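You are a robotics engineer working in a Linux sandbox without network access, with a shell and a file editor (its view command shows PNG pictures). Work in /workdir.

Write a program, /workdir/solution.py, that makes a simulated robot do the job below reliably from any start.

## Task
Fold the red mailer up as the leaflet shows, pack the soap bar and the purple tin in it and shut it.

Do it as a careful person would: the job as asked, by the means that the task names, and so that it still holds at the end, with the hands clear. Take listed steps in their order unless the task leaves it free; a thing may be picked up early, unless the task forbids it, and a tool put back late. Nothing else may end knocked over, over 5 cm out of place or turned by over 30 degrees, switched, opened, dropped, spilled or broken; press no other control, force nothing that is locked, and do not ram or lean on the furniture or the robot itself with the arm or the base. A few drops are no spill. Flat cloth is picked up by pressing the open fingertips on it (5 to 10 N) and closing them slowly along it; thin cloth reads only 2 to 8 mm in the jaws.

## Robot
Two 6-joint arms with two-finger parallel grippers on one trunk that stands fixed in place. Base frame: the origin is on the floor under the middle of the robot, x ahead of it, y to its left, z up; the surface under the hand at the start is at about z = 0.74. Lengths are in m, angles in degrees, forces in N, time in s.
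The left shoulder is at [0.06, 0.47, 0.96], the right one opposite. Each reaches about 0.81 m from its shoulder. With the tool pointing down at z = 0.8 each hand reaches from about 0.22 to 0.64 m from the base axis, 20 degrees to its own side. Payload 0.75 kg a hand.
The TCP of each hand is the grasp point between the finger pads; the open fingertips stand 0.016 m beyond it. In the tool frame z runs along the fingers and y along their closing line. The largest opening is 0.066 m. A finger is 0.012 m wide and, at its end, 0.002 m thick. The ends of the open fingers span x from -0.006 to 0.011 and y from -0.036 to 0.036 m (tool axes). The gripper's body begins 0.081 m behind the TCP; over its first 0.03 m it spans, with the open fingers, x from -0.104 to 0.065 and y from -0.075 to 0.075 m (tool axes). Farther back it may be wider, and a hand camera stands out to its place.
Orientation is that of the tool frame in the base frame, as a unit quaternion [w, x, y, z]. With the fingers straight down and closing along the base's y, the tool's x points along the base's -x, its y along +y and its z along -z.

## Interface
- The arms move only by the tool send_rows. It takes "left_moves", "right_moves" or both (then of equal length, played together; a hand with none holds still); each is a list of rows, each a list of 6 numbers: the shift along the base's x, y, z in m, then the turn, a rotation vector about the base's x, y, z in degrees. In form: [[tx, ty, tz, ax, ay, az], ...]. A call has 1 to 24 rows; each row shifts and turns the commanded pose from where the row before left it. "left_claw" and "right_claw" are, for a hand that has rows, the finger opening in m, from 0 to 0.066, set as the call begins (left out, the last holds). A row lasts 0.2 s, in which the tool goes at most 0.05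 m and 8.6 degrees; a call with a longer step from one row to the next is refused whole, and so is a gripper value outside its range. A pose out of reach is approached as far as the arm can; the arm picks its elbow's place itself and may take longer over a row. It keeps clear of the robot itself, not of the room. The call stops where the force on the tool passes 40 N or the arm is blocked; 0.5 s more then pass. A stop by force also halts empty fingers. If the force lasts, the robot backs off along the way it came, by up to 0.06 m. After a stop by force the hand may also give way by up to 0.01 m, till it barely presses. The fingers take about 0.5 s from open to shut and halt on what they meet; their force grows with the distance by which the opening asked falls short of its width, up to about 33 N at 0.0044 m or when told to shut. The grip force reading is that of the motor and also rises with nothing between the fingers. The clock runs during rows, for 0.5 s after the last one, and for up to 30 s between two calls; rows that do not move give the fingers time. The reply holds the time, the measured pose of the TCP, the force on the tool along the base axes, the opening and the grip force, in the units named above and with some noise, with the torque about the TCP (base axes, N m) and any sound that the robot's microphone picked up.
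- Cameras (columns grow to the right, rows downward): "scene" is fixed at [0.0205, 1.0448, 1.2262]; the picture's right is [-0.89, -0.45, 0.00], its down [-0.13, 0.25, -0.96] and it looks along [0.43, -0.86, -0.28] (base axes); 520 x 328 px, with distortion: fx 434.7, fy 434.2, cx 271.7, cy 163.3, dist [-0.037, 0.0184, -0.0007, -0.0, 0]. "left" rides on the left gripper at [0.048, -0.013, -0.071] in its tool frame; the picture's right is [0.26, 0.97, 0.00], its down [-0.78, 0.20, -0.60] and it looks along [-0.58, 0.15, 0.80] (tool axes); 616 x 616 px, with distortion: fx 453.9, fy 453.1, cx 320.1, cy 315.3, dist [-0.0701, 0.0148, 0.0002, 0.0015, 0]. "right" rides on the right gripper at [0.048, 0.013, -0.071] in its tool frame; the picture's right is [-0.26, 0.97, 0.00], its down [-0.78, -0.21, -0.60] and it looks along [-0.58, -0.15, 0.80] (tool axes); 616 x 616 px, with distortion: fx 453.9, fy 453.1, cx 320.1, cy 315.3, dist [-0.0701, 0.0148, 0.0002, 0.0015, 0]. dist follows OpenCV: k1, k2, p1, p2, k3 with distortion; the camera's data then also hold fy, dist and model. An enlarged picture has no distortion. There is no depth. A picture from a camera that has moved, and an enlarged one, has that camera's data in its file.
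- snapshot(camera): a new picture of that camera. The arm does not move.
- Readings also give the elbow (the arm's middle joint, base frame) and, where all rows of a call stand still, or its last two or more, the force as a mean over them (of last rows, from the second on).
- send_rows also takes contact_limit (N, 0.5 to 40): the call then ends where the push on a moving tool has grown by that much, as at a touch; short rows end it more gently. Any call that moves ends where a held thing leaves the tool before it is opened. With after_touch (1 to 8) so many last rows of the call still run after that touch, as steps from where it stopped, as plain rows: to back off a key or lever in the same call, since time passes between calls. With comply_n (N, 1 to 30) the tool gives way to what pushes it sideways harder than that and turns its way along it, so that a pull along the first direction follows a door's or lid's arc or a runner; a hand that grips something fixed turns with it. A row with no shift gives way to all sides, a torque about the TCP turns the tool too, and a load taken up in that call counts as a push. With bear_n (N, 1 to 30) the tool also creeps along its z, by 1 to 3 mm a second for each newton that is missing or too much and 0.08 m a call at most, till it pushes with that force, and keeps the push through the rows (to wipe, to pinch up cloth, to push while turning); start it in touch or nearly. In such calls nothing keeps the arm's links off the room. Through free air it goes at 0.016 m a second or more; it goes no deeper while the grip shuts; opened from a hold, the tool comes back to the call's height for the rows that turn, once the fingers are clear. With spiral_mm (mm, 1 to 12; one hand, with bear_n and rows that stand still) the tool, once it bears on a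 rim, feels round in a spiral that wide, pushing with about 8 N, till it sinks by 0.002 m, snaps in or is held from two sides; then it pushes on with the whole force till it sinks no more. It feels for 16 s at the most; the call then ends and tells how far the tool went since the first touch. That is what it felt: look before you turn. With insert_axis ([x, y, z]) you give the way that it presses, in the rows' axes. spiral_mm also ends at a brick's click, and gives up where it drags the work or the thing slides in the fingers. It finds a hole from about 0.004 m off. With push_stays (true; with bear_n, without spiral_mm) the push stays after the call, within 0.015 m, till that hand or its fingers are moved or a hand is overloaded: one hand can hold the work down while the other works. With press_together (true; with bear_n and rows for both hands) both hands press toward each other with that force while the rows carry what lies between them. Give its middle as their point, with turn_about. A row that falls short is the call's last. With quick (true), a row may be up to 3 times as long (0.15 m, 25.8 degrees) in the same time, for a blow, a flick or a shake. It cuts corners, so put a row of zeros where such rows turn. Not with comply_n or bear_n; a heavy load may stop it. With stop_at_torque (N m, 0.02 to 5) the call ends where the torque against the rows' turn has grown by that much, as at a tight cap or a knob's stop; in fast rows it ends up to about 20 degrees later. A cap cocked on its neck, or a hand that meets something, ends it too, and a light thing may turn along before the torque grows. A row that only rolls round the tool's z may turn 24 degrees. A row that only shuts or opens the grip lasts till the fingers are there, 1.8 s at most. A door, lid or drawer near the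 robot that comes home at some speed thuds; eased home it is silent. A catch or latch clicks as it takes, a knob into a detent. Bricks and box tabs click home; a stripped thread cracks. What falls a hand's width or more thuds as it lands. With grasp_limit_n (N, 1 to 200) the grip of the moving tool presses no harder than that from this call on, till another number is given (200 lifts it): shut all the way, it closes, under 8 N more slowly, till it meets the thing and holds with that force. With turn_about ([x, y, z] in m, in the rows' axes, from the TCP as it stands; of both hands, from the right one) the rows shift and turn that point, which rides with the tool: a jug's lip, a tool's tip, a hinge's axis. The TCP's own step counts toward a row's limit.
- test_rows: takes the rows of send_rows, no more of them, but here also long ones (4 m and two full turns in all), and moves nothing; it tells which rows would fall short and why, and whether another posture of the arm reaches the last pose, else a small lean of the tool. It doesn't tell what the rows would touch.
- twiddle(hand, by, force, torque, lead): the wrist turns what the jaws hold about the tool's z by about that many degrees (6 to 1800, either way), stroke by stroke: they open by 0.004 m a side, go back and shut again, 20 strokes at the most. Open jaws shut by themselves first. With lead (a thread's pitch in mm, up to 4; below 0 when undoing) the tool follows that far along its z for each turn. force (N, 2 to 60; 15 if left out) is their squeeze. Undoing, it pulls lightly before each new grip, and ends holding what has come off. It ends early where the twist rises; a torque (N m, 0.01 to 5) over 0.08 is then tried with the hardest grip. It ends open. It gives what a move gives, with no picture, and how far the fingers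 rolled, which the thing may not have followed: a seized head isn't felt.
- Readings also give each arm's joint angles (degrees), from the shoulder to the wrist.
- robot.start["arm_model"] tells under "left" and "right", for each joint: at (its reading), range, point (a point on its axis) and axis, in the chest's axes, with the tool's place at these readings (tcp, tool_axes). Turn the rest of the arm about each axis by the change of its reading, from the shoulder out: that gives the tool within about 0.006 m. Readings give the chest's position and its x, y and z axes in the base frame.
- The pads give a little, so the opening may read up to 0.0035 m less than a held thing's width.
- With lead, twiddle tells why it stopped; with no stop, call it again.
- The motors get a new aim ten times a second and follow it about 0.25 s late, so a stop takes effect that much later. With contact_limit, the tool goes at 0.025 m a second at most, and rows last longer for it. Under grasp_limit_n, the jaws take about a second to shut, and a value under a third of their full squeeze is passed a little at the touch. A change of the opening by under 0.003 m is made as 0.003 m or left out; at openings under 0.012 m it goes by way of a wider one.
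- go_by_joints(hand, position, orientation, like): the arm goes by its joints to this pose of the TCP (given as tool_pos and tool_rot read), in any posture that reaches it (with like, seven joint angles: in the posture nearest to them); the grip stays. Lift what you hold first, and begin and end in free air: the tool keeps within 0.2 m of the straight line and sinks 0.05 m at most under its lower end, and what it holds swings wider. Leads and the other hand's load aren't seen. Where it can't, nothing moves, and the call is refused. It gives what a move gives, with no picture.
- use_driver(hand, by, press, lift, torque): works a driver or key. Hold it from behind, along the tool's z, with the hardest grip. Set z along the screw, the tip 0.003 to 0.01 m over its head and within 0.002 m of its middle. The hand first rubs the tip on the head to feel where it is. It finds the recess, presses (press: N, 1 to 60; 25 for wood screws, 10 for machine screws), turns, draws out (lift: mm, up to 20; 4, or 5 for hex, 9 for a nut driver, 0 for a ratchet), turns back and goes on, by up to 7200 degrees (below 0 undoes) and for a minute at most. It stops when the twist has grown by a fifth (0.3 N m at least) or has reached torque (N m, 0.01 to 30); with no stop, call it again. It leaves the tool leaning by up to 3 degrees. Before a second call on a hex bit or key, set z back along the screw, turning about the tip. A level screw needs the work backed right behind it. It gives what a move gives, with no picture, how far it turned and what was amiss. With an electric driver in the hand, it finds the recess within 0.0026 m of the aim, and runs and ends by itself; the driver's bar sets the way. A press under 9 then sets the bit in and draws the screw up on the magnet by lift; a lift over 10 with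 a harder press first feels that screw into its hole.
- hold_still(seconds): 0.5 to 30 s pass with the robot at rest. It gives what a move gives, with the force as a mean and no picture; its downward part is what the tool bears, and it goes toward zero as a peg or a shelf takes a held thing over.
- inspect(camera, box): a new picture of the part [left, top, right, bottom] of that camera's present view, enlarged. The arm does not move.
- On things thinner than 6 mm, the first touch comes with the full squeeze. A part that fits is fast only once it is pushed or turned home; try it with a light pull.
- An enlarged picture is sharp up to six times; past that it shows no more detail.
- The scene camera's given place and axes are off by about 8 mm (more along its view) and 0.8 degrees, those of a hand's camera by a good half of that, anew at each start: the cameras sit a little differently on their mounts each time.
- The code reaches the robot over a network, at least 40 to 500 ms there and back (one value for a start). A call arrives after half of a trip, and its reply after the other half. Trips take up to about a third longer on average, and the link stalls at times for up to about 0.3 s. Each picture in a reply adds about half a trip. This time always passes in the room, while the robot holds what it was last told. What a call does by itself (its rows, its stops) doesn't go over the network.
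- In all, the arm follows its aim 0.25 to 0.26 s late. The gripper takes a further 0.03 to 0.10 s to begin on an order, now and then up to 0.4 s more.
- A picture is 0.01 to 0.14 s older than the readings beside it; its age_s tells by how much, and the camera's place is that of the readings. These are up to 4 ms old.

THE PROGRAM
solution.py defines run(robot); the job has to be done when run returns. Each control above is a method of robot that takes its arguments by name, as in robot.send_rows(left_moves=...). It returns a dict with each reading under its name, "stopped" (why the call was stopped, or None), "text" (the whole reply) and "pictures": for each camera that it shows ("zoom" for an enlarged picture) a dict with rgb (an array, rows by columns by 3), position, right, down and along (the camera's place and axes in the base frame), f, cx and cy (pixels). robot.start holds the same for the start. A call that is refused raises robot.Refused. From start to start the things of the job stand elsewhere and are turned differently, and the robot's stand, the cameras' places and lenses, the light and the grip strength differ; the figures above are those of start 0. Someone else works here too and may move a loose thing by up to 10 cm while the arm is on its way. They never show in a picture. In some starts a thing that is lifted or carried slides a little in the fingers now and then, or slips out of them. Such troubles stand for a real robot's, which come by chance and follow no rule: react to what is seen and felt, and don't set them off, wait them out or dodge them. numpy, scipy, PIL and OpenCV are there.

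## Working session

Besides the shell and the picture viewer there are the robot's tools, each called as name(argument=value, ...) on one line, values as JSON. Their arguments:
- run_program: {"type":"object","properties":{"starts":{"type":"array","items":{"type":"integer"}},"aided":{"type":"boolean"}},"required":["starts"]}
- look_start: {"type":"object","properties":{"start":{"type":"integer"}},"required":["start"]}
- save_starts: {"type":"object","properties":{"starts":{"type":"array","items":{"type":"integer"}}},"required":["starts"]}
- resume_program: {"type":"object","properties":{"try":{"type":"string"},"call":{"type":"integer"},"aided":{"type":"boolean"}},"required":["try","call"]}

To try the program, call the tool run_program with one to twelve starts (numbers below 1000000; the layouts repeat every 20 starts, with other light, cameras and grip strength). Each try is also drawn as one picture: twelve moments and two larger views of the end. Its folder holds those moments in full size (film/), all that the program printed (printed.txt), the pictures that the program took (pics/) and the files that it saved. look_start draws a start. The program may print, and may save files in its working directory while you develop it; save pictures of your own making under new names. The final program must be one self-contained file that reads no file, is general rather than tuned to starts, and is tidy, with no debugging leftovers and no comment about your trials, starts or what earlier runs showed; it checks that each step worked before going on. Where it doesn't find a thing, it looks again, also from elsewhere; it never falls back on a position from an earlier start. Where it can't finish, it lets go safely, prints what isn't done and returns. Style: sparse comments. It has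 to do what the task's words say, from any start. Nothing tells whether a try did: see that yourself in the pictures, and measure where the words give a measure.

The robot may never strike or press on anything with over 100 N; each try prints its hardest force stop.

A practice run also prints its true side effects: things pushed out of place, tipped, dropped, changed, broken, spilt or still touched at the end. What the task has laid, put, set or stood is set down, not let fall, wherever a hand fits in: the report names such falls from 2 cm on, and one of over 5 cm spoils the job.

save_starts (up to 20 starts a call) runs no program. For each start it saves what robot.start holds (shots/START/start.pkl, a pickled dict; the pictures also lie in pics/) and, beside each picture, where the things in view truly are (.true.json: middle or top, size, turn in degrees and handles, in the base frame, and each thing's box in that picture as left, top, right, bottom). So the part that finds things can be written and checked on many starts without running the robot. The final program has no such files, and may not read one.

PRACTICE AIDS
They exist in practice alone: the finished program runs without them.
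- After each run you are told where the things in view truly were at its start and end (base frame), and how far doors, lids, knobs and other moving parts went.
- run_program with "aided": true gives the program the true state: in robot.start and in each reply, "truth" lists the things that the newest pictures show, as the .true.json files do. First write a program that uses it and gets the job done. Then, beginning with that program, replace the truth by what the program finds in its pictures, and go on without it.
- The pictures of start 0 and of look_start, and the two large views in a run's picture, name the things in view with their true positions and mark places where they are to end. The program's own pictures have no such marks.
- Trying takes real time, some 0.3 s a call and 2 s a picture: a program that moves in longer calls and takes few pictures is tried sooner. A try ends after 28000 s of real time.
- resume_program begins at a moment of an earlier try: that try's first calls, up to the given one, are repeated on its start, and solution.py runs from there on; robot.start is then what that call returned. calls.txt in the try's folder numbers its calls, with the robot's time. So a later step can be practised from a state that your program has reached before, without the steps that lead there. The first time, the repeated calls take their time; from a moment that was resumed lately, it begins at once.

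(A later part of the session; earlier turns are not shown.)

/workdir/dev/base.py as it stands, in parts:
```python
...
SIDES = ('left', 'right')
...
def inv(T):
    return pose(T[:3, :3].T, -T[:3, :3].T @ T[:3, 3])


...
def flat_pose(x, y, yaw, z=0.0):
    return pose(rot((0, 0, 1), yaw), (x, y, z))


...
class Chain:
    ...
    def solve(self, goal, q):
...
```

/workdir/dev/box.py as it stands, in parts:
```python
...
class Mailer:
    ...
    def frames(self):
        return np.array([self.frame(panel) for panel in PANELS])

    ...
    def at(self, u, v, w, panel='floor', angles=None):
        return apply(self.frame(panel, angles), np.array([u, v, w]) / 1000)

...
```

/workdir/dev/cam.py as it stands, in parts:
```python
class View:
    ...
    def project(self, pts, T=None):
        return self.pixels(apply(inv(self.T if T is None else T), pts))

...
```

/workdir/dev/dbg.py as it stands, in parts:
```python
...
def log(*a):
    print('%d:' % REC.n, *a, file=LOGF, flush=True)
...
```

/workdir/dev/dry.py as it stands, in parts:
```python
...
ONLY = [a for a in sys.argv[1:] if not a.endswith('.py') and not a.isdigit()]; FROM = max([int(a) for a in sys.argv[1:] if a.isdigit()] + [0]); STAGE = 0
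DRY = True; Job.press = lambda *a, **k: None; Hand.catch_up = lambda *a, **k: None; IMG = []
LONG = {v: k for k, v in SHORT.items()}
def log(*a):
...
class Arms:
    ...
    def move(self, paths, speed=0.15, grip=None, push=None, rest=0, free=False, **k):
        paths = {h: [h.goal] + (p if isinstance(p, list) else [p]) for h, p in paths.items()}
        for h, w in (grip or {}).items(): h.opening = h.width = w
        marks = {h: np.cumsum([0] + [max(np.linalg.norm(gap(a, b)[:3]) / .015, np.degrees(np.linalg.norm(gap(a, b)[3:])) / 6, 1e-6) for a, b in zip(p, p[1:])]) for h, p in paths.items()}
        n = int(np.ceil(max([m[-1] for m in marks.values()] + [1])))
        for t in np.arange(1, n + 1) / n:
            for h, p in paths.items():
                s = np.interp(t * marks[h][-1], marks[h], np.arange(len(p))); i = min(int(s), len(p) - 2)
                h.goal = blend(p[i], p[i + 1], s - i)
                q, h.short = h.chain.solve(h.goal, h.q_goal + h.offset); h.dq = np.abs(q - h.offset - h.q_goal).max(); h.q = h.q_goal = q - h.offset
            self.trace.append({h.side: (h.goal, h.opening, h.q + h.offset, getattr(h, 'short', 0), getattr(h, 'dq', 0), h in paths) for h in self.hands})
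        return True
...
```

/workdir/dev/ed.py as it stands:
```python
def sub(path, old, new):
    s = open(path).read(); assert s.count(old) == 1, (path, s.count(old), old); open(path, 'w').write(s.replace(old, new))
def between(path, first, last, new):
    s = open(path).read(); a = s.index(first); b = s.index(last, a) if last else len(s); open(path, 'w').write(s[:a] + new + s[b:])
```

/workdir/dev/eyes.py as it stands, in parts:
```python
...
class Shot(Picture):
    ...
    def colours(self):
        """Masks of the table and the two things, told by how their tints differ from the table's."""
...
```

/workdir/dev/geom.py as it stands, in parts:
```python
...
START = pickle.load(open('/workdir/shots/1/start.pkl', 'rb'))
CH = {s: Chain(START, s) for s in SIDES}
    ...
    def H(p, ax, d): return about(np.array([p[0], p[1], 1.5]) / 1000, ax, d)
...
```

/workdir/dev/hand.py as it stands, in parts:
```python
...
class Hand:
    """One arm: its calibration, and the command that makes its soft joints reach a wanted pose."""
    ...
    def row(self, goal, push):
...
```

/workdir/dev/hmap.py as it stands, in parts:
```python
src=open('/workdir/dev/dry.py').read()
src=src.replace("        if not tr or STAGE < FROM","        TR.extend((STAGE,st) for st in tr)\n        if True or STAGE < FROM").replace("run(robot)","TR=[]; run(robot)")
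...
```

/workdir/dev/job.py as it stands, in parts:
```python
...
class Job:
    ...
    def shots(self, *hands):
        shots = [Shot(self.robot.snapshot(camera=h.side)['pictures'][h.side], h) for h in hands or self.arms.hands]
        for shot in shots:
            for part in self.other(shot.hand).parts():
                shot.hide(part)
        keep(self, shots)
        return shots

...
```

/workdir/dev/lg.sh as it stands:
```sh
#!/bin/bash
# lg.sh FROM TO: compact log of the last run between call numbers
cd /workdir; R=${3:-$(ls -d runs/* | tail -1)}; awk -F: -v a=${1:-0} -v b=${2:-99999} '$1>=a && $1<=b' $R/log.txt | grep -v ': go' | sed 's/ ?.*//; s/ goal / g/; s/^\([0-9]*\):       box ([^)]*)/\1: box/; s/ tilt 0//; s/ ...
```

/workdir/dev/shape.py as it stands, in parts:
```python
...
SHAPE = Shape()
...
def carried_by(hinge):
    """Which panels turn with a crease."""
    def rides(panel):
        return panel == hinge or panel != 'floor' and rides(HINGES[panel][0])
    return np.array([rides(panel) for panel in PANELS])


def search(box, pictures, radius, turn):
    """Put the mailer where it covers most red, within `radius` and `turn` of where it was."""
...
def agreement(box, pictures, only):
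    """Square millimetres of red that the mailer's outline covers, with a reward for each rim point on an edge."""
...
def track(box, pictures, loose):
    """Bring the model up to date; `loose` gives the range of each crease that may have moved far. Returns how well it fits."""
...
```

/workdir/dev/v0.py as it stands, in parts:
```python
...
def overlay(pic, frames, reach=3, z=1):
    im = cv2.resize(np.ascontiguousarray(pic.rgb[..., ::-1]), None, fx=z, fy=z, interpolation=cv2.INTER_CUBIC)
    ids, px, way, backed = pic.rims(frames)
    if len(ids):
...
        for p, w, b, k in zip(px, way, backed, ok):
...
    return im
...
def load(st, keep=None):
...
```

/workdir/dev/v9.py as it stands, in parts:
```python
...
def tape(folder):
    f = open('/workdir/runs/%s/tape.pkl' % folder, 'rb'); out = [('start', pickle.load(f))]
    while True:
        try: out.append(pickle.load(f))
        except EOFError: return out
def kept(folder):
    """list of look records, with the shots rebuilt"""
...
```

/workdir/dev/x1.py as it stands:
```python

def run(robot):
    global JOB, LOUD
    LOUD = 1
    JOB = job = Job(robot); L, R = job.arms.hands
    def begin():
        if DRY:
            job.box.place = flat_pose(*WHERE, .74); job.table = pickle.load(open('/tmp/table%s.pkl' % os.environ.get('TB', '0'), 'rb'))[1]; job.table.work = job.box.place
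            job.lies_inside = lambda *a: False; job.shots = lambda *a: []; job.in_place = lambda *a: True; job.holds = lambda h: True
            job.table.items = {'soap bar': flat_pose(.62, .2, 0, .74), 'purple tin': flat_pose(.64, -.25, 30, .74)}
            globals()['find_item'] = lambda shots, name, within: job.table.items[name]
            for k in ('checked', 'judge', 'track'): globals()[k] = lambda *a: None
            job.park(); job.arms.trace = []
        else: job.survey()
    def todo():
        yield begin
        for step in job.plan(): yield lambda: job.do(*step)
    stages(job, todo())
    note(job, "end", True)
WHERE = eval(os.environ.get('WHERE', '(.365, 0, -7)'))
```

```bash
cd /workdir; grep -E '^ *(129|130|131|132)\b' runs/054_start3/calls.txt | cut -c1-400; cat dev/v9.py | head -12; python3 - <<'E'
import pickle, numpy as np
np.set_printoptions(suppress=True, precision=4, linewidth=200)
for s, rng in ((3, range(128, 134)), (4, range(76, 81))):
    f = open('/workdir/runs/054_start%d/tape.pkl' % s, 'rb'); pickle.load(f)
    for n in range(1, max(rng) + 1):
        name, r = pickle.load(f)
        if n in rng and name == 'send_rows': print(s, n, r['right_tool_pos'], r['right_joint angles'], r['right_contact_force'], [k for k in r if not k.startswith(('left_', 'right_', 'chest')) and k not in ('time', 'text', 'pictures', 'truth', 'stopped')])
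E
grep -E '^(130|131|132): ' runs/054_start3/log.txt | cut -c1-200; grep 'good views' runs/05[34]_*/log.txt | cut -c6-
```

```text
129 221.1 s send_rows
130 222.5 s send_rows
131 224.3 s send_rows
132 225.5 s send_rows
exec(open('/workdir/dev/v0.py').read())
def tape(folder):
    f = open('/workdir/runs/%s/tape.pkl' % folder, 'rb'); out = [('start', pickle.load(f))]
    while True:
        try: out.append(pickle.load(f))
        except EOFError: return out
def kept(folder):
    """list of look records, with the shots rebuilt"""
    tp = tape(folder); f = open('/workdir/runs/%s/shots.pkl' % folder, 'rb'); out = []
    class H: pass
    while True:
        try: r = pickle.load(f)
3 128 [0.2857, 0.0301, 0.7636] [68.2, 53.6, 0.0, 61.7, -7.5, 64.8, -7.8] [-1.9, -4.2, 1.3] ["right joints allow a turn about the tool's z of"]
3 129 [0.2858, 0.0303, 0.7638] [68.1, 53.6, 0.0, 61.7, -7.3, 64.8, -8.1] [0.2, 2.6, -2.0] ["right joints allow a turn about the tool's z of"]
3 130 [0.2857, 0.0307, 0.764] [68.1, 53.6, 0.0, 61.6, -7.1, 64.9, -8.1] [0.8, 1.7, -2.4] ["right joints allow a turn about the tool's z of"]
3 131 [0.2852, 0.0288, 0.7626] [68.0, 53.4, 0.0, 62.2, -7.1, 64.5, -8.1] [-3.0, -7.0, 16.8] ["right joints allow a turn about the tool's z of"]
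3 132 [0.2847, 0.0268, 0.7627] [68.0, 53.4, 0.0, 62.3, -7.0, 65.0, -7.7] [1.9, 2.6, -0.4] ["right joints allow a turn about the tool's z of"]
3 133 [0.325, 0.0187, 0.7711] [64.7, 53.5, 0.0, 60.5, -9.7, 65.1, -8.8] [-1.8, -3.3, 1.9] ["left joints allow a turn about the tool's z of", "right joints allow a turn about the tool's z of"]
4 76 [0.2822, 0.038, 0.7652] [70.1, 52.3, 0.0, 64.5, -12.0, 60.4, -11.5] [0.4, -1.5, -1.8] ["right joints allow a turn about the tool's z of"]
4 77 [0.2826, 0.0387, 0.7656] [70.1, 52.2, 0.0, 64.5, -12.0, 60.2, -11.5] [2.6, 7.0, -1.8] ["right joints allow a turn about the tool's z of"]
4 78 [0.2818, 0.0372, 0.7628] [69.9, 52.4, 0.0, 64.7, -11.2, 60.1, -11.8] [-0.1, -4.1, 19.5] ["right joints allow a turn about the tool's z of"]
4 79 [0.2816, 0.0351, 0.7632] [69.8, 52.3, 0.0, 64.7, -11.2, 60.7, -11.1] [0.8, 5.0, 3.2] ["right joints allow a turn about the tool's z of"]
4 80 [0.288, 0.0352, 0.7634] [69.4, 52.8, 0.0, 63.7, -11.6, 61.2, -13.0] [-21.6, -11.0, 1.9] ["left joints allow a turn about the tool's z of", "right joints allow a turn about the tool's z of"]
130: over | l (27 52 7) e(-1 2 -0) F(-3 7 27) w0.0 | r (-81 26 8) e(0 0 -2) F(1 2 -2) w65.8 box (0 -0) -0.2   
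132: down r (-114.8 22.4 3.2) e(-0 -4 0) F(2 3 -0) w66 box (0 -0) -0.1   
053_start0/log.txt:38: good views [11, 12] [ 0.3  0.2 -0.5 -0.3 -0.8 -1.8] [ 0.6 -0.2  0.1 -1.5 -1.4  3.1]
053_start2/log.txt:38: good views [9, 12] [-1.2  0.1 -0.4  1.3  2.6  2.5] [ 1.1 -0.  -0.1 -0.2 -2.2 -0.5]
054_start15/log.txt:38: good views [12, 12] [-0.7 -0.   0.1  1.1  0.2  1.8] [ 0.9  0.3 -0.3 -1.  -1.6  0.1]
054_start17/log.txt:38: good views [10, 12] [ 2.5  0.5 -0.7 -5.  -1.  -6. ] [ 0.1 -0.1  0.  -0.6  0.9  0.8]
054_start17/log.txt:75: good views [8, 12] [ 2.6  0.5 -0.8 -5.  -1.1 -5.8] [ 0.1 -0.1  0.1 -0.6  0.9  0.7]
054_start18/log.txt:38: good views [12, 12] [ 0.7 -0.  -0.1 -1.3  0.5  2.6] [ 0.8  0.1 -0.1 -2.2  0.5  0.1]
054_start3/log.txt:38: good views [12, 12] [-0.2 -0.4  0.4  1.9 -2.8  0.1] [-0.2  0.  -0.1 -0.2 -1.7 -4.9]
054_start4/log.txt:38: good views [12, 12] [ 1.4  0.2 -0.3 -2.9 -0.4  0.4] [-1.8 -0.4  0.4  4.2  1.1 -1.9]
054_start7/log.txt:38: good views [12, 10] [ 1.5 -0.1  0.2 -3.5 -0.4  0.9] [ 1.4 -0.1  0.2 -3.3 -0.1  2.2]
054_start8/log.txt:38: good views [12, 10] [-1.3 -0.4  0.3  2.3  0.  -0.9] [ 0.9 -0.3  0.3  0.3 -3.5 -2.7]
054_start9/log.txt:38: good views [11, 12] [ 1.2 -0.1  0.1 -2.4 -2.3 -3.2] [ 0.5  0.  -0.2 -0.3 -1.8  0.3]
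```

```bash
cd /workdir; echo START3; W=135 dev/lg.sh 647 690 runs/054_start3 | grep -vE 'glance|===' | head -9; echo START4;  W=135 dev/lg.sh 397 431 runs/054_start4 | grep -vE 'glance|over|off|==='; echo START9;  W=135 dev/lg.sh 400 429 runs/054_start9 | grep -vE 'glance|over|off|==='; grep -E 'LOOK' runs/054_start9/log.txt | grep -E ' [FB]=' | sed -E 's/LOOK.*err \([^)]*\) -?[0-9.]+//' | tr '\n' ';' | cut -c1-600
```

```text
START3
647: LOOK 0.80 (0.376 0.002) -7.3 err (-0 -1) 0.2 
647: STEP pack the purple tin 
647: grasp 4 (np.float64(0.4681610849104313), 0.0, <<run_path>.Hand object at 0x7f889c365a90>, 1, 17, 0)
654: item purple tin was (0.608 -0.298 0.740) 30 seen none true (0.607 -0.299 0.740) 31
663: grasp 4 (np.float64(0.4681610849104313), 0.0, <<run_path>.Hand object at 0x7f889c365a90>, 1, 17, 0)
670: item purple tin was (0.606 -0.298 0.740) 31 seen none true (0.607 -0.299 0.740) 31
679: grasp 4 (np.float64(0.4681610849104313), 0.0, <<run_path>.Hand object at 0x7f889c365a90>, 1, 17, 0)
686: item purple tin was (0.606 -0.298 0.740) 30 seen none true (0.607 -0.299 0.740) 31
START4
397: LOOK 0.75 (0.374 -0.014) -1.6 err (0 0) 0.3 lO=49 lT=0/5 lI=32/23
397: STEP lock the left wall 
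399: open | l (-1 153 36) e(-0 0 0) F(-2 1 2) w37.1 | r (-10 -21 5) e(0 -1 0) F(-1 -0 16) w0.0 
400: roll 0.5 l (-0.3 122.7 49.9) e(1 -1 1) F(-3 1 2) w43 lO=67 
401: roll 1.0 l (0.4 90.7 53.2) e(1 -0 -1) F(-1 4 -2) w40 lBe=95 lO=91 lT=10 lI=28 
402: roll 1.5 l (0.4 88.0 52.5) e(1 2 0) F(-1 5 1) w40 lFe=107 lBe=106 lT=16 lI=35 
403: roll 2.0 l (1.0 84.7 51.3) e(2 2 2) F(-2 5 3) w36 lFe=108 lBe=108 lO=92 lT=30 lI=40 
404: roll 2.5 l (1.0 81.6 49.6) e(2 1 3) F(-1 3 3) w32 lFe=106 lBe=106 lT=51 
405: roll 3.0 l (0.5 79.3 46.6) e(2 -2 4) F(0 1 3) w28 lFe=98 lBe=98 lT=68 
409: alone l (0.5 77.1 49.3) e(2 -4 6) F(-0 1 1) w27 box (0 -2) 0.2 lFe=95 lBe=90 lO=90 lT=65 lI=35 
410: roll 3.5 l (-1.2 76.0 41.3) e(-0 -3 2) F(-0 -1 1) w27 box (0 -2) 0.2 lT=88 lI=36 
411: roll 4.0 l (-3.1 75.5 35.9) e(-2 -2 -0) F(-1 1 5) w28 box (0 -2) 0.2 lFe=94 lT=91 lI=49 
412: roll 4.5 l (-3.3 76.4 28.5) e(-2 -1 -2) F(-3 2 4) w28 lFe=93 lI=57 
413: roll 5.0 l (-1.5 77.0 23.4) e(-1 0 -1) F(-3 3 4) w28 box (1 1) -0.1 lT=92 lI=60 
414: roll 6.0 l (-0.6 77.4 12.5) e(0 2 -1) F(-3 3 3) w32 box (1 3) -0.4 lFe=90 lO=89 lI=62 
415: pinch l (-0.1 79.3 14.7) e(1 0 1) F(-2 3 1) w23 box (2 1) -0.1 lT=88 lI=77 
417: pinch l (-1.6 82.8 12.5) e(-1 1 -2) F(2 -2 0) w17 box (0 2) -0.5 lT=71 lI=100 
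419: pinch l (-1.7 85.0 12.2) e(-1 1 -2) F(2 -4 -0) w11 box (1 1) -0.1 lO=90 lI=107 
420: pinch l (-1.7 85.8 12.5) e(-1 1 -1) F(2 -4 0) w8 box (1 1) -0.2 lT=70 lI=110 
421: ease 8 l (-1.2 86.2 11.6) e(-0 1 1) F(-3 3 23) w9 box (2 1) -0.1 lT=74 lI=107 
422: ease 5 l (-1.2 86.3 11.1) e(-0 1 3) F(-6 5 23) w9 box (2 1) -0.1 lT=77 lI=103 
423: ease 3 l (-0.8 86.1 10.2) e(0 1 5) F(-7 7 26) w9 box (2 1) -0.1 F=87 B=87 lT=81 lI=99 ['heard: click, click'] 
424: TROUBLE stopped in row 2 (left hand): the force on the tool passed its limit at 52 N (the readings are from after the stop); the c
430: LOOK 0.75 (0.377 -0.018) -1.4 err (0 1) -0.1 lFe=97/90 lO=91 lT=0/81 lI=32/98
430: slide ['(-28 0 3)', '(25 -180 3)'] cost 0.079 (0.365 -0.000) -7.0
START9
400: LOOK 0.79 (0.355 0.004) -2.6 err (1 1) 0.5 lO=50 lI=27/25
400: STEP lock the left wall 
402: open | l (-0 153 36) e(1 -0 1) F(-3 1 2) w37.1 | r (-10 -25 5) e(-1 -3 -0) F(-2 -4 21) w0.0 box (1 1) 0.5 
403: roll 0.5 l (-0.8 122.2 48.7) e(0 -1 0) F(-3 1 2) w43 box (1 1) 0.5 lO=68 
404: roll 1.0 l (-0.1 90.3 53.8) e(1 -1 -0) F(-2 5 -2) w40 box (1 1) 0.5 lBe=94 lO=91 lT=8 lI=32 
405: roll 1.5 l (-0.3 87.7 52.3) e(1 1 -0) F(-1 5 0) w40 box (1 1) 0.5 lFe=97 lBe=109 lT=14 lI=42 
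406: roll 2.0 l (-0.3 84.8 51.3) e(1 2 2) F(-2 6 2) w36 box (1 1) 0.5 lT=30 lI=45 
407: roll 2.5 l (0.1 81.1 47.3) e(1 -0 1) F(-1 3 3) w32 box (1 1) 0.5 lBe=107 lT=56 lI=47 
408: roll 3.0 l (0.2 79.9 45.9) e(1 -1 3) F(1 1 3) w28 box (1 1) 0.5 lFe=94 lBe=98 lT=69 lI=46 
412: alone l (0.5 77.0 48.3) e(2 -4 5) F(-0 0 1) w27 box (1 -1) 0.1 lBe=91 lT=68 lI=38 
413: roll 3.5 l (-0.5 76.0 43.4) e(1 -3 4) F(-0 1 2) w27 box (1 -1) 0.1 lFe=96 lT=78 lI=47 
414: roll 4.0 l (-1.9 75.8 37.7) e(-1 -2 2) F(-2 2 4) w27 box (1 -1) 0.1 lFe=94 lT=79 lI=62 
415: roll 4.5 l (-2.7 77.0 27.4) e(-2 0 -3) F(-3 2 4) w27 box (1 2) 0.1 B=86 lFe=91 lO=89 lI=72 
416: roll 5.0 l (-2.2 77.6 23.0) e(-1 1 -1) F(-2 3 4) w27 box (1 2) 0.1 lFe=89 lI=75 
417: roll 6.0 l (-0.5 76.2 12.5) e(0 1 -1) F(-2 4 2) w32 box (1 4) -0.5 
418: pinch l (-1.0 78.9 13.4) e(0 -0 -1) F(-2 3 1) w22 box (2 2) 0.1 F=82 lBe=90 lI=86 
419: pinch l (-1.5 81.8 13.0) e(-1 -0 -1) F(2 -4 -2) w16 box (1 2) -0.5 lT=71 lI=102 
420: pinch l (-0.9 85.2 13.1) e(0 1 -1) F(2 -4 -2) w9 box (3 2) 0.1 lO=90 lT=70 lI=110 
421: pinch l (-0.9 85.3 13.3) e(0 0 -1) F(2 -4 0) w8 box (3 2) 0.1 
422: ease 8 l (-1.1 85.6 7.6) e(-0 1 -3) F(2 -2 13) w9 box (3 2) -0.2 lT=71 lI=109 
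423: ease 5 l (-1.6 85.9 6.4) e(-1 1 -2) F(0 -1 14) w9 box (3 2) 0.4 
424: ease 3 l (-1.5 85.9 6.3) e(-1 1 1) F(-4 4 19) w9 box (3 2) 0.4 
425: open l (2.5 82.7 9.0) e(4 -2 4) F(-0 1 -1) w25 box (5 -3) 0.6 lI=108 
429: LOOK 0.79 (0.361 -0.000) -2.4 err (-1 1) 0.5 lO=95/90 lT=48/71 lI=55/108
429: STEP lock the left wall 1
116:  F=26/23;143:  F=90/81 lFe=-8/-1 rFe=-4/-1;172:  F=90/81 lFe=-8/-1 rW=28;201:  F=90/81 B=51 lFe=-8/-1 rW=25;232:  F=90/79 B=88 lFe=-8/-1 lBe=-12 rBe=-12;254:  F=90/79 B=71 lFe=-8/-1 rBe=91;273:  F=63/69 lFe=-8/-1 rFe=90/93;300:  F=63/69 B=72 lFe=-8/-1 lBe=89/91;319:  F=60/69 lFe=90/94;343:  F=81;358:  B=87/71 rW=-1;
```

```bash
cd /workdir; cat > dev/pk.py <<'E'
# pk.py RUN...: true peaks and sets of the front and back walls
import sys, glob, re
exec(open('/workdir/dev/v9.py').read())
for d in sorted(sum((glob.glob('/workdir/runs/%s_*' % r) for r in sys.argv[1:]), [])):
    tp = tape(d.split('/')[-1]); L = open(d + '/log.txt').read().split('\n'); out = ''
    def ang(n, name):
        for k in range(n, 0, -1):
            for t in tp[k][1].get('truth', []):
                if t['name'] == 'red mailer ' + name: return t['now']
    step = None
    for l in L:
        m = re.match(r'(\d+): (.*)', l)
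        if not m: continue
        n, s = int(m[1]), m[2]
        if s.startswith('STEP'): step = s
        for key, nm, c in (('front wall', 'front wall', 'F'), ('back wall', 'back wall', 'B')):
            if step and ('fold the ' + key in step or 'stand the ' + key in step):
                if s.startswith('hard'): hard = (s.split()[1], ang(n, nm), re.search(r'e\(.*?\)', s)[0])
                if s.startswith('LOOK'):
                    est = re.search(r' %s=(\d+)' % c, s)[1]; true = ang(n + 6, nm)
                    out += (' %s[%sN %.0f %s>%.0f est%s]' % (c, *hard, true, est) if 'fold' in step else ' %s%.0f/%s' % (c.lower(), true, est))
    print(d.split('/')[-1][:3], d.split('start')[-1], out)
E
python3 dev/pk.py 053 054
```

```text
053 0  F[6N 139 e(1 0 0)>83 est83] B[7N 146 e(1 4 -0)>87 est87] f83/84 b87/87
053 2  F[6N 136 e(1 -0 1)>81 est81] F[9N 147 e(-4 2 -2)>88 est87] B[5N 140 e(2 0 -0)>82 est83] B[17N 152 e(4 2 -0)>90 est90] f88/89 b87/87
054 15  F[7N 141 e(0 -2 -0)>84 est84] B[7N 144 e(0 1 0)>85 est86] f84/85 b85/85
054 17  F[8N 139 e(2 -1 1)>82 est90] B[7N 144 e(2 2 0)>86 est86] f83/84 b86/86
054 18  F[5N 137 e(-1 0 -0)>82 est82] F[9N 148 e(-3 -1 -2)>88 est89]
054 3  F[9N 141 e(1 -2 0)>84 est93] B[8N 147 e(1 2 0)>87 est87] f84/87 b86/86
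054 4  F[7N 141 e(-0 0 -0)>84 est93] B[7N 143 e(1 3 0)>84 est85] f84/86 b85/85
054 7  F[9N 143 e(1 1 -0)>85 est86]
054 8  F[5N 136 e(2 0 0)>81 est81] F[7N 146 e(-1 1 -1)>87 est88] B[6N 146 e(0 4 0)>86 est87] f88/89 b87/87
054 9  F[5N 136 e(2 1 1)>81 est90] B[8N 147 e(0 4 -0)>87 est88] f81/81 b86/87
```

```bash
cd /workdir; sed -n 12,30p dev/v9.py; cat dev/v0.py
```

```text
        try: r = pickle.load(f)
        except EOFError: return out
        for i, s in enumerate(r['shots']):
            def make(s=s, pic=tp[s['call']][1]['pictures'][s['side']]):
                shot = Shot.__new__(Shot); Picture.__init__(shot, pic); shot.T = s['T'].copy()
                shot.open = np.unpackbits(s['open'])[:shot.open.size].reshape(shot.open.shape).astype(np.float32); shot.vote *= shot.open
                shot.hand = H(); shot.hand.tint = s['tint']; shot.hand.side = s['side']; return shot
            r['shots'][i] = make
        out.append(r)
import sys, pickle, time, glob
sys.path.insert(0,'/workdir/dev'); from mont import mont
for f in 'base cam hand box shape eyes table'.split(): exec(open('/workdir/dev/%s.py' % f).read())
class _R: n=0
REC=_R()
import os; _d=os.getcwd(); os.chdir('/tmp'); exec(open('/workdir/dev/dbg.py').read()); os.chdir(_d)
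def frames_of(box): return np.array([box.frame(n) for n in PANELS])
def overlay(pic, frames, reach=3, z=1):
    im = cv2.resize(np.ascontiguousarray(pic.rgb[..., ::-1]), None, fx=z, fy=z, interpolation=cv2.INTER_CUBIC)
    ids, px, way, backed = pic.rims(frames)
    if len(ids):
        off, ok = pic.edges(px, way, backed, reach)
        for p, w, b, k in zip(px, way, backed, ok):
            cv2.circle(im, tuple(np.round(((p + .5) * z - .5) * 16).astype(int)), 16, ((0, 255, 255) if k else (255, 0, 0)) if b else (0, 255, 0) if k else (255, 0, 255), -1, shift=4)
    return im
def fingers(width, margin):
    h = width * 500
    for s in (1, -1):
        yield np.array([(x + np.sign(x) * margin, s * (h + y + m), z) for xs, ys, z in (((-4, 9), (0, 2.5), 16.5 + margin), ((-19, 23), (4, 23), -30), ((-25, 28), (6, 27), -60)) for x in xs for y, m in zip(ys, (-margin, margin))]) / 1000

def load(st, keep=None):
    start, out = pickle.load(open(glob.glob('runs/05*_start%d/views.pkl'%st)[0],'rb'))
    H={s:Hand(start,s) for s in SIDES}; shots=[]
    for i,r in enumerate(out[:-1]):
        if keep and i//2 not in keep: continue
        h=H[r['side']]; h.q,h.read=r['q'],r['read']; shots.append(Shot(r['pic'],h))
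    box=Mailer(flat_pose(.37,0,0,.74)); search(box,shots[:2]+[Picture(out[-1]['pic'])],.2,180)
    good=calibrate(box,shots,list(H.values()))
    T={t['name']:t for r in out for t in r['truth']}
    return box,shots,good,H,T
```

```bash
cd /workdir; cat > /tmp/a.py <<'E'
exec(open('/workdir/dev/v9.py').read())
K = [r for r in kept('054_start9') if r['n'] == 143][0]
ims = []
for F in (81, 90):
    box = Mailer(K['place']); box.angle.update(K['angle']); shots = [m() for m in K['shots']]
    track(box, shots, K['loose']); print({k: round(v) for k, v in box.angle.items() if abs(v) > .5})
    box.angle['front'] = F
    for s in shots[:1]:
        c = s.project(box.at(-54, 0, 25)).astype(int); im = overlay(s, box.frames(), 3, 2)
        ims.append(im[max(0, 2 * c[1] - 400):2 * c[1] + 400, max(0, 2 * c[0] - 260):2 * c[0] + 260])
for s in shots:
    sc = []
    for F in range(73, 100, 2):
        box.angle['front'] = F; sc.append(round(agreement(box, [s], carried_by('front')[SHAPE.panel]) / 100))
    print(np.array(sc) - max(sc))
ims.append(cv2.resize(shots[1].rgb[..., ::-1], (800, 800)))
h = min(i.shape[0] for i in ims); cv2.imwrite('/workdir/pics/a.png', np.hstack([i[:h] for i in ims]))
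E
python3 /tmp/a.py
```

```text
{'front': 90, 'left front ear': -8, 'right front ear': -4}
{'front': 90, 'left front ear': -8, 'right front ear': -4}
[-8 -7 -6 -5 -4 -3 -2 -1  0  0 -1 -2 -2 -2]
[-5 -5 -4 -3 -3 -2 -1  0  0 -1 -2 -2 -2 -2]
```

View /workdir/pics/a.png

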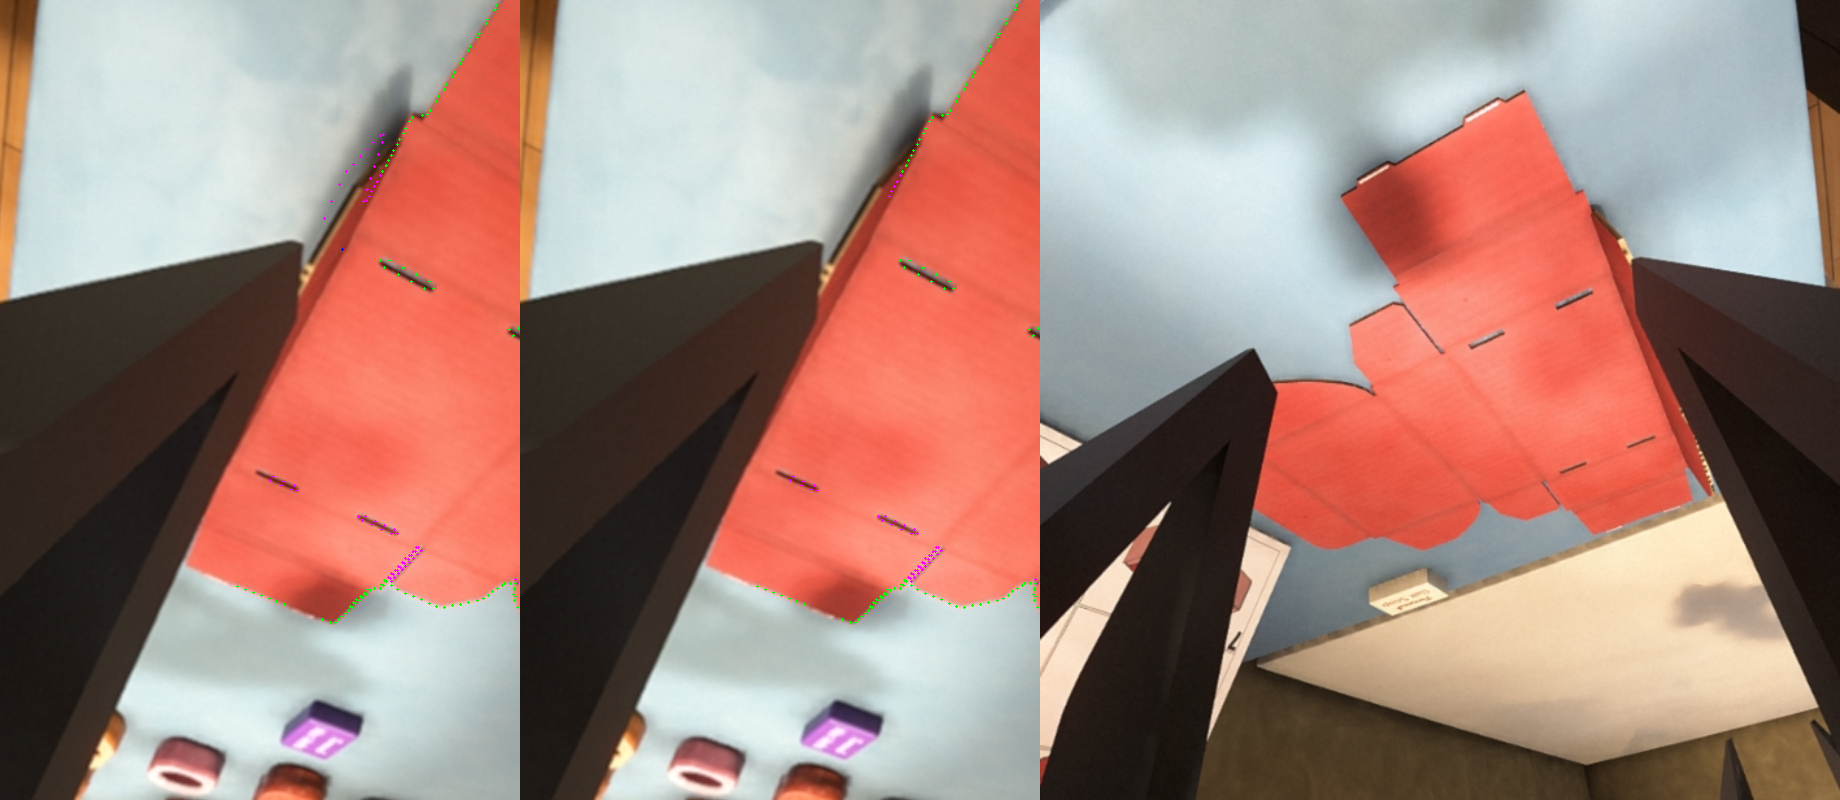

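```bash
cd /workdir; cat > /tmp/a.py <<'E'
exec(open('/workdir/dev/v9.py').read())
tp = tape('054_start4')
for n in (422, 423, 424, 425):
    r = tp[n][1]; print(n, r['time'], r['left_tool_pos'], r['left_contact_force'], r['left_width'], r['left_finger_force'], r['left_joint angles'], (r['stopped'] or '')[:330])
tp = tape('054_start17'); print(tp[150][1]['stopped'][:300])
K = [r for r in kept('054_start3') if r['n'] == 654][0]; s = K['shots'][0]()
a = s.rgb[..., ::-1].copy(); m = s.colours(); a2 = a.copy(); a2[m['purple tin']] = (0, 255, 0); a2[s.open < .5] //= 3
cv2.imwrite('/workdir/pics/a.png', np.hstack([a, a2]))
E
python3 /tmp/a.py; W=150 dev/lg.sh 131 151 runs/054_start17 | cut -c1-150| head -5;  W=135 dev/lg.sh 664 735 runs/054_start17 | grep -vE 'glance|over|===' | sed 's/| l ([^|]*|/|/'
```

```text
422 769.1 [0.3747, 0.0815, 0.7652] [-4.9, 4.7, 22.8] 0.0086 21.4 [57.6, 39.5, 0.0, 92.5, -26.9, 40.0, 78.5] 
423 770.7 [0.375, 0.0813, 0.7643] [-7.1, 7.4, 26.2] 0.0086 21.2 [57.7, 39.7, 0.0, 92.4, -27.1, 40.0, 78.7] 
424 771.7 [0.3748, 0.0825, 0.7596] [0.3, -2.4, 5.8] 0.0242 1.2 [57.6, 40.3, 0.0, 92.4, -27.3, 39.8, 79.0] stopped in row 2 (left hand): the force on the tool passed its limit at 52 N (the readings are from after the stop); the commanded pose is now the measured one
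425 773.3 [0.3744, 0.0827, 0.7597] [-0.4, 0.1, 1.4] 0.0402 0.1 [57.6, 40.2, 0.0, 92.3, -26.9, 40.0, 79.0] 
stopped in row 3 (right hand): the force on the tool passed its limit at 48 N (the readings are from after the stop); the commanded pose is now the measured one
131: LOOK 0.78 (0.326 -0.153) 3.3 err (0 1) -0.0 
131: slide ['(25 180 3)', '(-25 -180 3)'] cost 0.002 (0.365 -0.008) -7.0
133: glance 0.74 (0.326 -0.153) 3.4 err (0 2) -0.2 
138: glance 0.75 (0.326 -0.153) 3.3 err (0 2) -0.1 
150: TROUBLE stopped in row 3 (right hand): the force on the tool passed its limit at 48 N (the readings are from after the stop); the commanded pose 
666: LOOK 0.84 (0.369 -0.008) -7.6 err (0 2) -0.1 
666: STEP crease the tuck flap 
672: clamp | l (-28 85 44) e(-1 -0 -0) F(2 -3 0) w8.6 box (1 3) -0.1 lI=100 
678: astride | l (-28 84 46) e(-2 1 2) F(1 -2 -2) w8.6 box (1 2) -0.1 
680: at 33 r (44.5 -52.0 187.4) e(-2 2 2) F(1 2 -1) w2 box (3 3) 0.9 lid=1 tuck=27 
681: at 66 r (37.0 -52.9 175.1) e(-2 1 1) F(-2 1 2) w2 box (4 4) 1.3 lid=-0 tuck=61 
682: at 100 r (37.7 -51.5 159.8) e(-1 2 1) F(-4 -3 3) w2 box (5 5) 1.4 lid=-2 tuck=95 
683: box (5 5) 1.8 
684: back | l (-28 84 48) e(-1 1 4) F(1 -0 -2) w8.6 box (3 4) 1.6 tuck=57 
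686: off | l (-28 84 48) e(-1 1 4) F(2 0 -2) w8.6 box (3 3) 1.1 tuck=56 
688: LOOK 0.68 (0.371 -0.007) -6.6 err (-1 4) -0.2 tuck=57
688: STEP crease the right wing 
693: astride | r (57 -108 123) e(-1 -1 -0) F(2 2 -2) w66.0 box (-1 4) -0.2 tilt 2 
695: at 27 r (45.4 -103.4 124.5) e(-0 0 0) F(2 4 -1) w2 box (-0 5) -0.2 tilt 2 rW=28 
696: at 56 r (36.4 -92.7 125.6) e(-0 1 0) F(-3 -3 1) w2 box (1 5) 0.8 tilt 2 lid=-3 rW=57 
697: at 85 r (32.7 -79.0 126.4) e(-1 0 -0) F(-2 -3 1) w2 box (1 5) 0.8 tilt 2 lid=-4 rW=85 
698: box (1 5) 0.8 tilt 2 rW=86
699: back | r (38 -96 126) e(-1 1 1) F(1 5 -3) w2.0 box (-0 4) 0.8 tilt 2 lid=-2 rW=50 
701: off | l (-29 85 51) e(-1 -0 7) F(0 -1 -1) w8.6 box (-1 4) 0.3 tilt 2 
703: LOOK 0.60 (0.369 -0.007) -7.0 err (1 4) 0.2 rW=48
703: STEP fold the right wing 
705: behind | r (76 -112 117) e(1 -0 -1) F(-2 -1 2) w38.0 box (0 4) 0.0 tilt 2 
706: at 65 r (53.3 -94.5 120.4) e(1 -1 -0) F(4 1 -3) w38 box (0 4) 0.1 tilt 2 rW=62 
707: at 90 r (49.0 -78.4 121.0) e(1 -0 0) F(-2 -3 2) w38 box (1 4) 0.3 tilt 2 lid=-0 rW=90 
708: at 110 r (50.0 -65.8 121.2) e(1 0 0) F(-2 -5 2) w35 box (2 6) 1.3 tilt 2 rW=113 
709: at 130 r (52.1 -54.8 120.8) e(0 0 0) F(-2 -4 2) w30 box (3 6) 1.3 tilt 2 rW=132 
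710: at 143 r (54.7 -48.4 119.4) e(-0 1 -1) F(-2 -4 3) w24 box (3 6) 1.3 tilt 2 lid=-2 rW=143 
711: at 152 r (57.1 -45.5 119.9) e(0 0 -0) F(-3 -4 2) w18 box (3 6) 1.3 tilt 2 rW=153 
712: box (3 6) 1.3 tilt 3 
713: back 132 r (53.3 -53.2 121.8) e(1 1 1) F(2 2 -4) w30 box (2 6) 1.3 tilt 3 rW=131 
714: back 106 r (49.5 -66.8 122.3) e(1 1 1) F(2 2 -4) w37 box (2 6) 1.3 tilt 3 rW=108 
715: back 76 r (50.1 -86.1 121.9) e(0 1 1) F(2 1 -2) w37 box (2 5) 1.3 tilt 3 rW=92 
716: off | r (51 -144 134) e(-0 2 1) F(2 0 -3) w36.7 box (1 5) 0.9 tilt 3 
718: LOOK 0.53 (0.370 -0.006) -6.6 err (-0 4) -0.0 rW=84/92
718: STEP fold the right wing 1
720: behind | r (55 -101 120) e(0 -1 0) F(-2 -1 2) w37.7 box (-0 3) -0.4 tilt 3 
721: at 65 r (51.1 -92.4 121.1) e(0 1 1) F(1 -0 -1) w38 box (-1 3) -0.4 tilt 3 
722: at 90 r (45.6 -78.3 120.9) e(-1 0 0) F(-2 -2 1) w38 box (-1 3) -0.2 tilt 3 rW=95 
723: at 110 r (48.4 -67.0 121.0) e(1 -1 0) F(-2 -2 2) w35 box (-0 3) -0.2 tilt 3 rW=116 
724: at 130 r (49.8 -55.3 120.4) e(-0 -0 -0) F(-2 -4 2) w30 box (-0 3) -0.2 tilt 3 rW=135 
725: at 143 r (52.7 -48.1 119.4) e(-0 1 -1) F(-2 -3 2) w25 box (1 4) 0.8 tilt 3 rW=147 
726: at 152 r (55.0 -45.3 120.1) e(-0 0 0) F(-3 -3 2) w21 box (1 4) 0.8 tilt 3 rW=154 
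727: box (1 4) 0.8 tilt 3 
728: back 132 r (49.9 -52.2 121.4) e(-1 2 1) F(1 2 -3) w29 box (1 4) 0.8 tilt 3 rW=136 
729: back 106 r (45.9 -68.0 122.3) e(-1 0 1) F(2 1 -3) w37 box (0 4) -0.2 tilt 3 rW=109 
730: back 76 r (49.1 -87.1 120.6) e(1 0 -0) F(3 2 -4) w37 box (-0 3) -0.2 tilt 3 rW=93 
731: off | r (50 -143 133) e(1 2 0) F(2 1 -2) w37.0 box (-0 3) -0.1 tilt 3 
733: LOOK 0.53 (0.370 -0.007) -6.9 err (-1 4) 0.1 rW=85/92
733: STEP fold the right wing 2
```

View /workdir/pics/a.png

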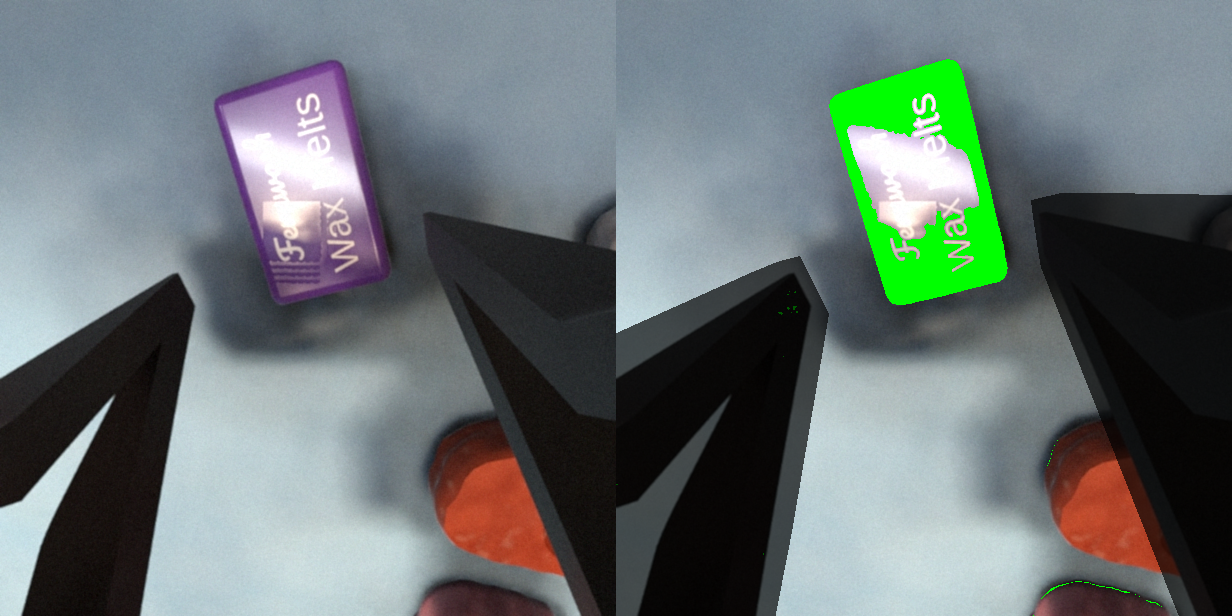

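```bash
cd /workdir; grep -h click runs/05[34]_*/log.txt | awk '{print $2,$3,$4}' | sort | uniq -c | tr '\n' ';'; echo
python3 - <<'E'
import sys; sys.path.insert(0,'/workdir/dev')
from ed import sub
sub('/workdir/dev/dry.py', "            self.trace.append({h.side:", "            POSES.extend((STAGE, JOB.stage if hasattr(JOB, 'stage') else '', h.side, inv(JOB.box.place) @ h.goal, h.q + h.offset) for h in paths if t == 1 or not free)\n            self.trace.append({h.side:")
sub('/workdir/dev/dry.py', "IMG = []\n", "IMG = []; POSES = []\n")
open('/workdir/dev/dry.py','a').write("pickle.dump(POSES, open('/tmp/poses.pkl', 'wb'))\n")
E
cat > dev/reach.py <<'E'
# reach.py: after a dry run, the margins of each stage (mm of stretch, degrees to stops) over places of the box
import pickle, types
exec(open('/workdir/dev/geom.py').read())
P = pickle.load(open('/tmp/poses.pkl', 'rb')); H = {s: Hand(START, s) for s in SIDES}
W = [(.365, 0, -7), (.385, 0, -7), (.345, 0, -7), (.37, .035, -7), (.37, -.025, -7), (.365, 0, 1), (.365, 0, -15), (.383, .029, -4)]
print(' ' * 28, *['%12s' % ('%d,%d,%d' % (w[0] * 1e3, w[1] * 1e3, w[2])) for w in W])
for key in sorted({p[:3] for p in P}):
    S = [p for p in P if p[:3] == key and p[3][2, 3] < .175 + .05 * ('tuck' in key[1] or 'lid' in key[1]) and np.linalg.norm(p[3][:2, 3]) < .245]
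    if not S or not key[1]: continue
    h = H[key[2]]; row = []; bad = False
    for w in W:
        B = flat_pose(*w, .74); d = np.array([np.linalg.norm((B @ p[3])[:3, 3] - .205 * (B @ p[3])[:3, 2] - h.chain.point[0]) for p in S])
        m = []
        for p in S[::max(1, len(S) // 12)] + [S[d.argmax()]]:
            q, miss = h.chain.solve(B @ p[3], p[4]); lo, hi = h.chain.range.T; mm = np.minimum(q - lo, hi - q); m.append((mm.min() if miss < .001 else -9, mm.argmin() + 1))
        row.append('%5d %3d q%d' % (d.max() * 1000, *min(m))); bad |= min(m)[0] < 8 or d.max() > .585
    if bad: print('%-26s' % key[1][:26], key[2][0], *['%12s' % r for r in row])
E
timeout 500 python3 dev/dry.py dev/job.py dev/x1.py 99 > /dev/null; python3 dev/reach.py
```

```text
      1 ease 3 l;      5 ease 8 l;      1 ease 8 r;      1 pinch r (-1.7;      1 pinch r (-2.5;      1 pinch r (0.4;
                                 365,0,-7     385,0,-7     345,0,-7    370,35,-7   370,-25,-7      365,0,1    365,0,-15    383,29,-4
raise the front wall       l   568  10 q2   585   6 q2   551  13 q2   555  13 q2   585   5 q2   534  15 q2   600   3 q2   557  12 q2
raise the front wall       r   567  15 q2   574  13 q2   559  16 q2   600   5 q2   546  19 q2   553  18 q2   580  11 q2   594   7 q2
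fold the front wall        l   568  11 q2   585   7 q2   551  15 q2   555  15 q2   585   7 q2   534  17 q2   600   4 q2   557  14 q2
raise the right wing       l   547  11 q2   564   7 q2   531  14 q2   532  14 q2   566   6 q2   519  16 q2   575   4 q2   535  13 q2
raise the right wing       r   584  12 q2   600   6 q2   569  16 q2   609   0 q2   574  14 q2   610   1 q2   558  18 q2   625  -9 q2
raise the back wall        r   527  11 q6   546   7 q6   508  14 q6   545   6 q6   523  12 q6   573   2 q2   480   9 q4   572   1 q6
raise the left flap        r   480  14 q6   490  17 q6   470  10 q6   512  13 q6   461  16 q6   478  26 q6   484   2 q6   513  19 q6
lock the left wall         r   480  14 q6   491  17 q6   470  11 q6   513  13 q6   462  16 q6   478  26 q6   484   3 q6   513  20 q6
fold the tuck flap         l   575  28 q2   590  24 q2   560  32 q2   559  33 q2   593  23 q2   552  34 q2   598  21 q2   564  31 q2
shut the lid               l   317  20 q4   329  26 q4   305  14 q4   293  24 q4   340  20 q4   316  -9 q4   326  39 q2   303  19 q4
shut the lid               r   572  25 q2   584  22 q2   560  28 q2   600  18 q2   558  29 q2   581  22 q2   563  28 q2   607  14 q2
```

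```bash
cd /workdir; WHERE='(.378,.029,-4.5)' TB=18 UPTO=4 timeout 300 python3 - <<'E' 2>&1 | cut -c1-200
import sys
sys.argv = ['dry.py', 'dev/job.py', 'dev/x1.py', '4']
src = open('/workdir/dev/dry.py').read()
exec(src)
print(CH['right'].range.T)
E
```

```text
-- 4 raise the back wall 
beside     l[lid-1 F+4] l body 9 rail-lFe@0.5; l table 29 rail-@0.0; r table 16 rail-@1.0; r MISS -1279 -@0.3; r lim -15 q3-@0.0 | q [18, 70, 2, 82, 103, 175]
under      l[F+4] l body 9 rail-lFe@0.5; r table 16 rail-@0.5; r MISS -527 -@1.0; r lim -15 q3-@0.5 | q [21, 70, 2, 78, 103, 175]
pinched    l[F+4] r[rW-2] l body 9 rail-lFe@0.3; r table 20 rail-@0.3; r MISS -574 -@1.0; r lim -15 q3-@0.3 | q [20, 70, 2, 80, 104, 175]
at 25      l[F+4] r[rW-3] l body 9 rail-lFe@0.3; r MISS -611 -@1.0; r lim -15 q3-@0.3 | q [21, 70, 2, 81, 102, 175]
at 50      l[F+4] r[rW-7] l body 9 rail-lFe@0.2; r MISS -616 -@0.8; r lim -15 q3-@0.2 | q [22, 70, 2, 82, 100, 175]
at 75      l[F+4] r[rW-6] l body 9 rail-lFe@0.2; r MISS -929 -@1.0; r lim -15 q3-@0.2 | q [24, 70, 2, 83, 100, 175]
at 97      l[F+4] r[rW-2] l body 9 rail-lFe@0.2; r body 24 block-rt2@1.0; r table 26 block-@1.0; r MISS -1309 -@1.0; r lim -15 q3-@0.2 | q [26, 70, 2, 84, 100, 175]
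back       l[F+4] r[rW-7] l body 9 rail-lFe@0.1; r body 30 block-rt2@0.1; r MISS -1210 -@0.1; r lim -15 q3-@0.1 | q [22, 70, 2, 82, 100, 175]
off        l[F+4] r[rW-6] l body 9 rail-lFe@0.1; r table 26 rail-@0.6; r MISS -619 -@0.1; r lim -15 q3-@0.1 | q [18, 70, 2, 84, 99, 175]
end        l body 21 rail-lFe@0.0; r MISS -1488 -@0.7; r lim -15 q3-@0.0 | q [31, -1, 115, 14, 60, -50] [34, 70, 2, 69, 126, 70]
[[-175. -104.    2. -175. -105. -175.]
 [ 175.   70.  178.  175.  126.  175.]]
```

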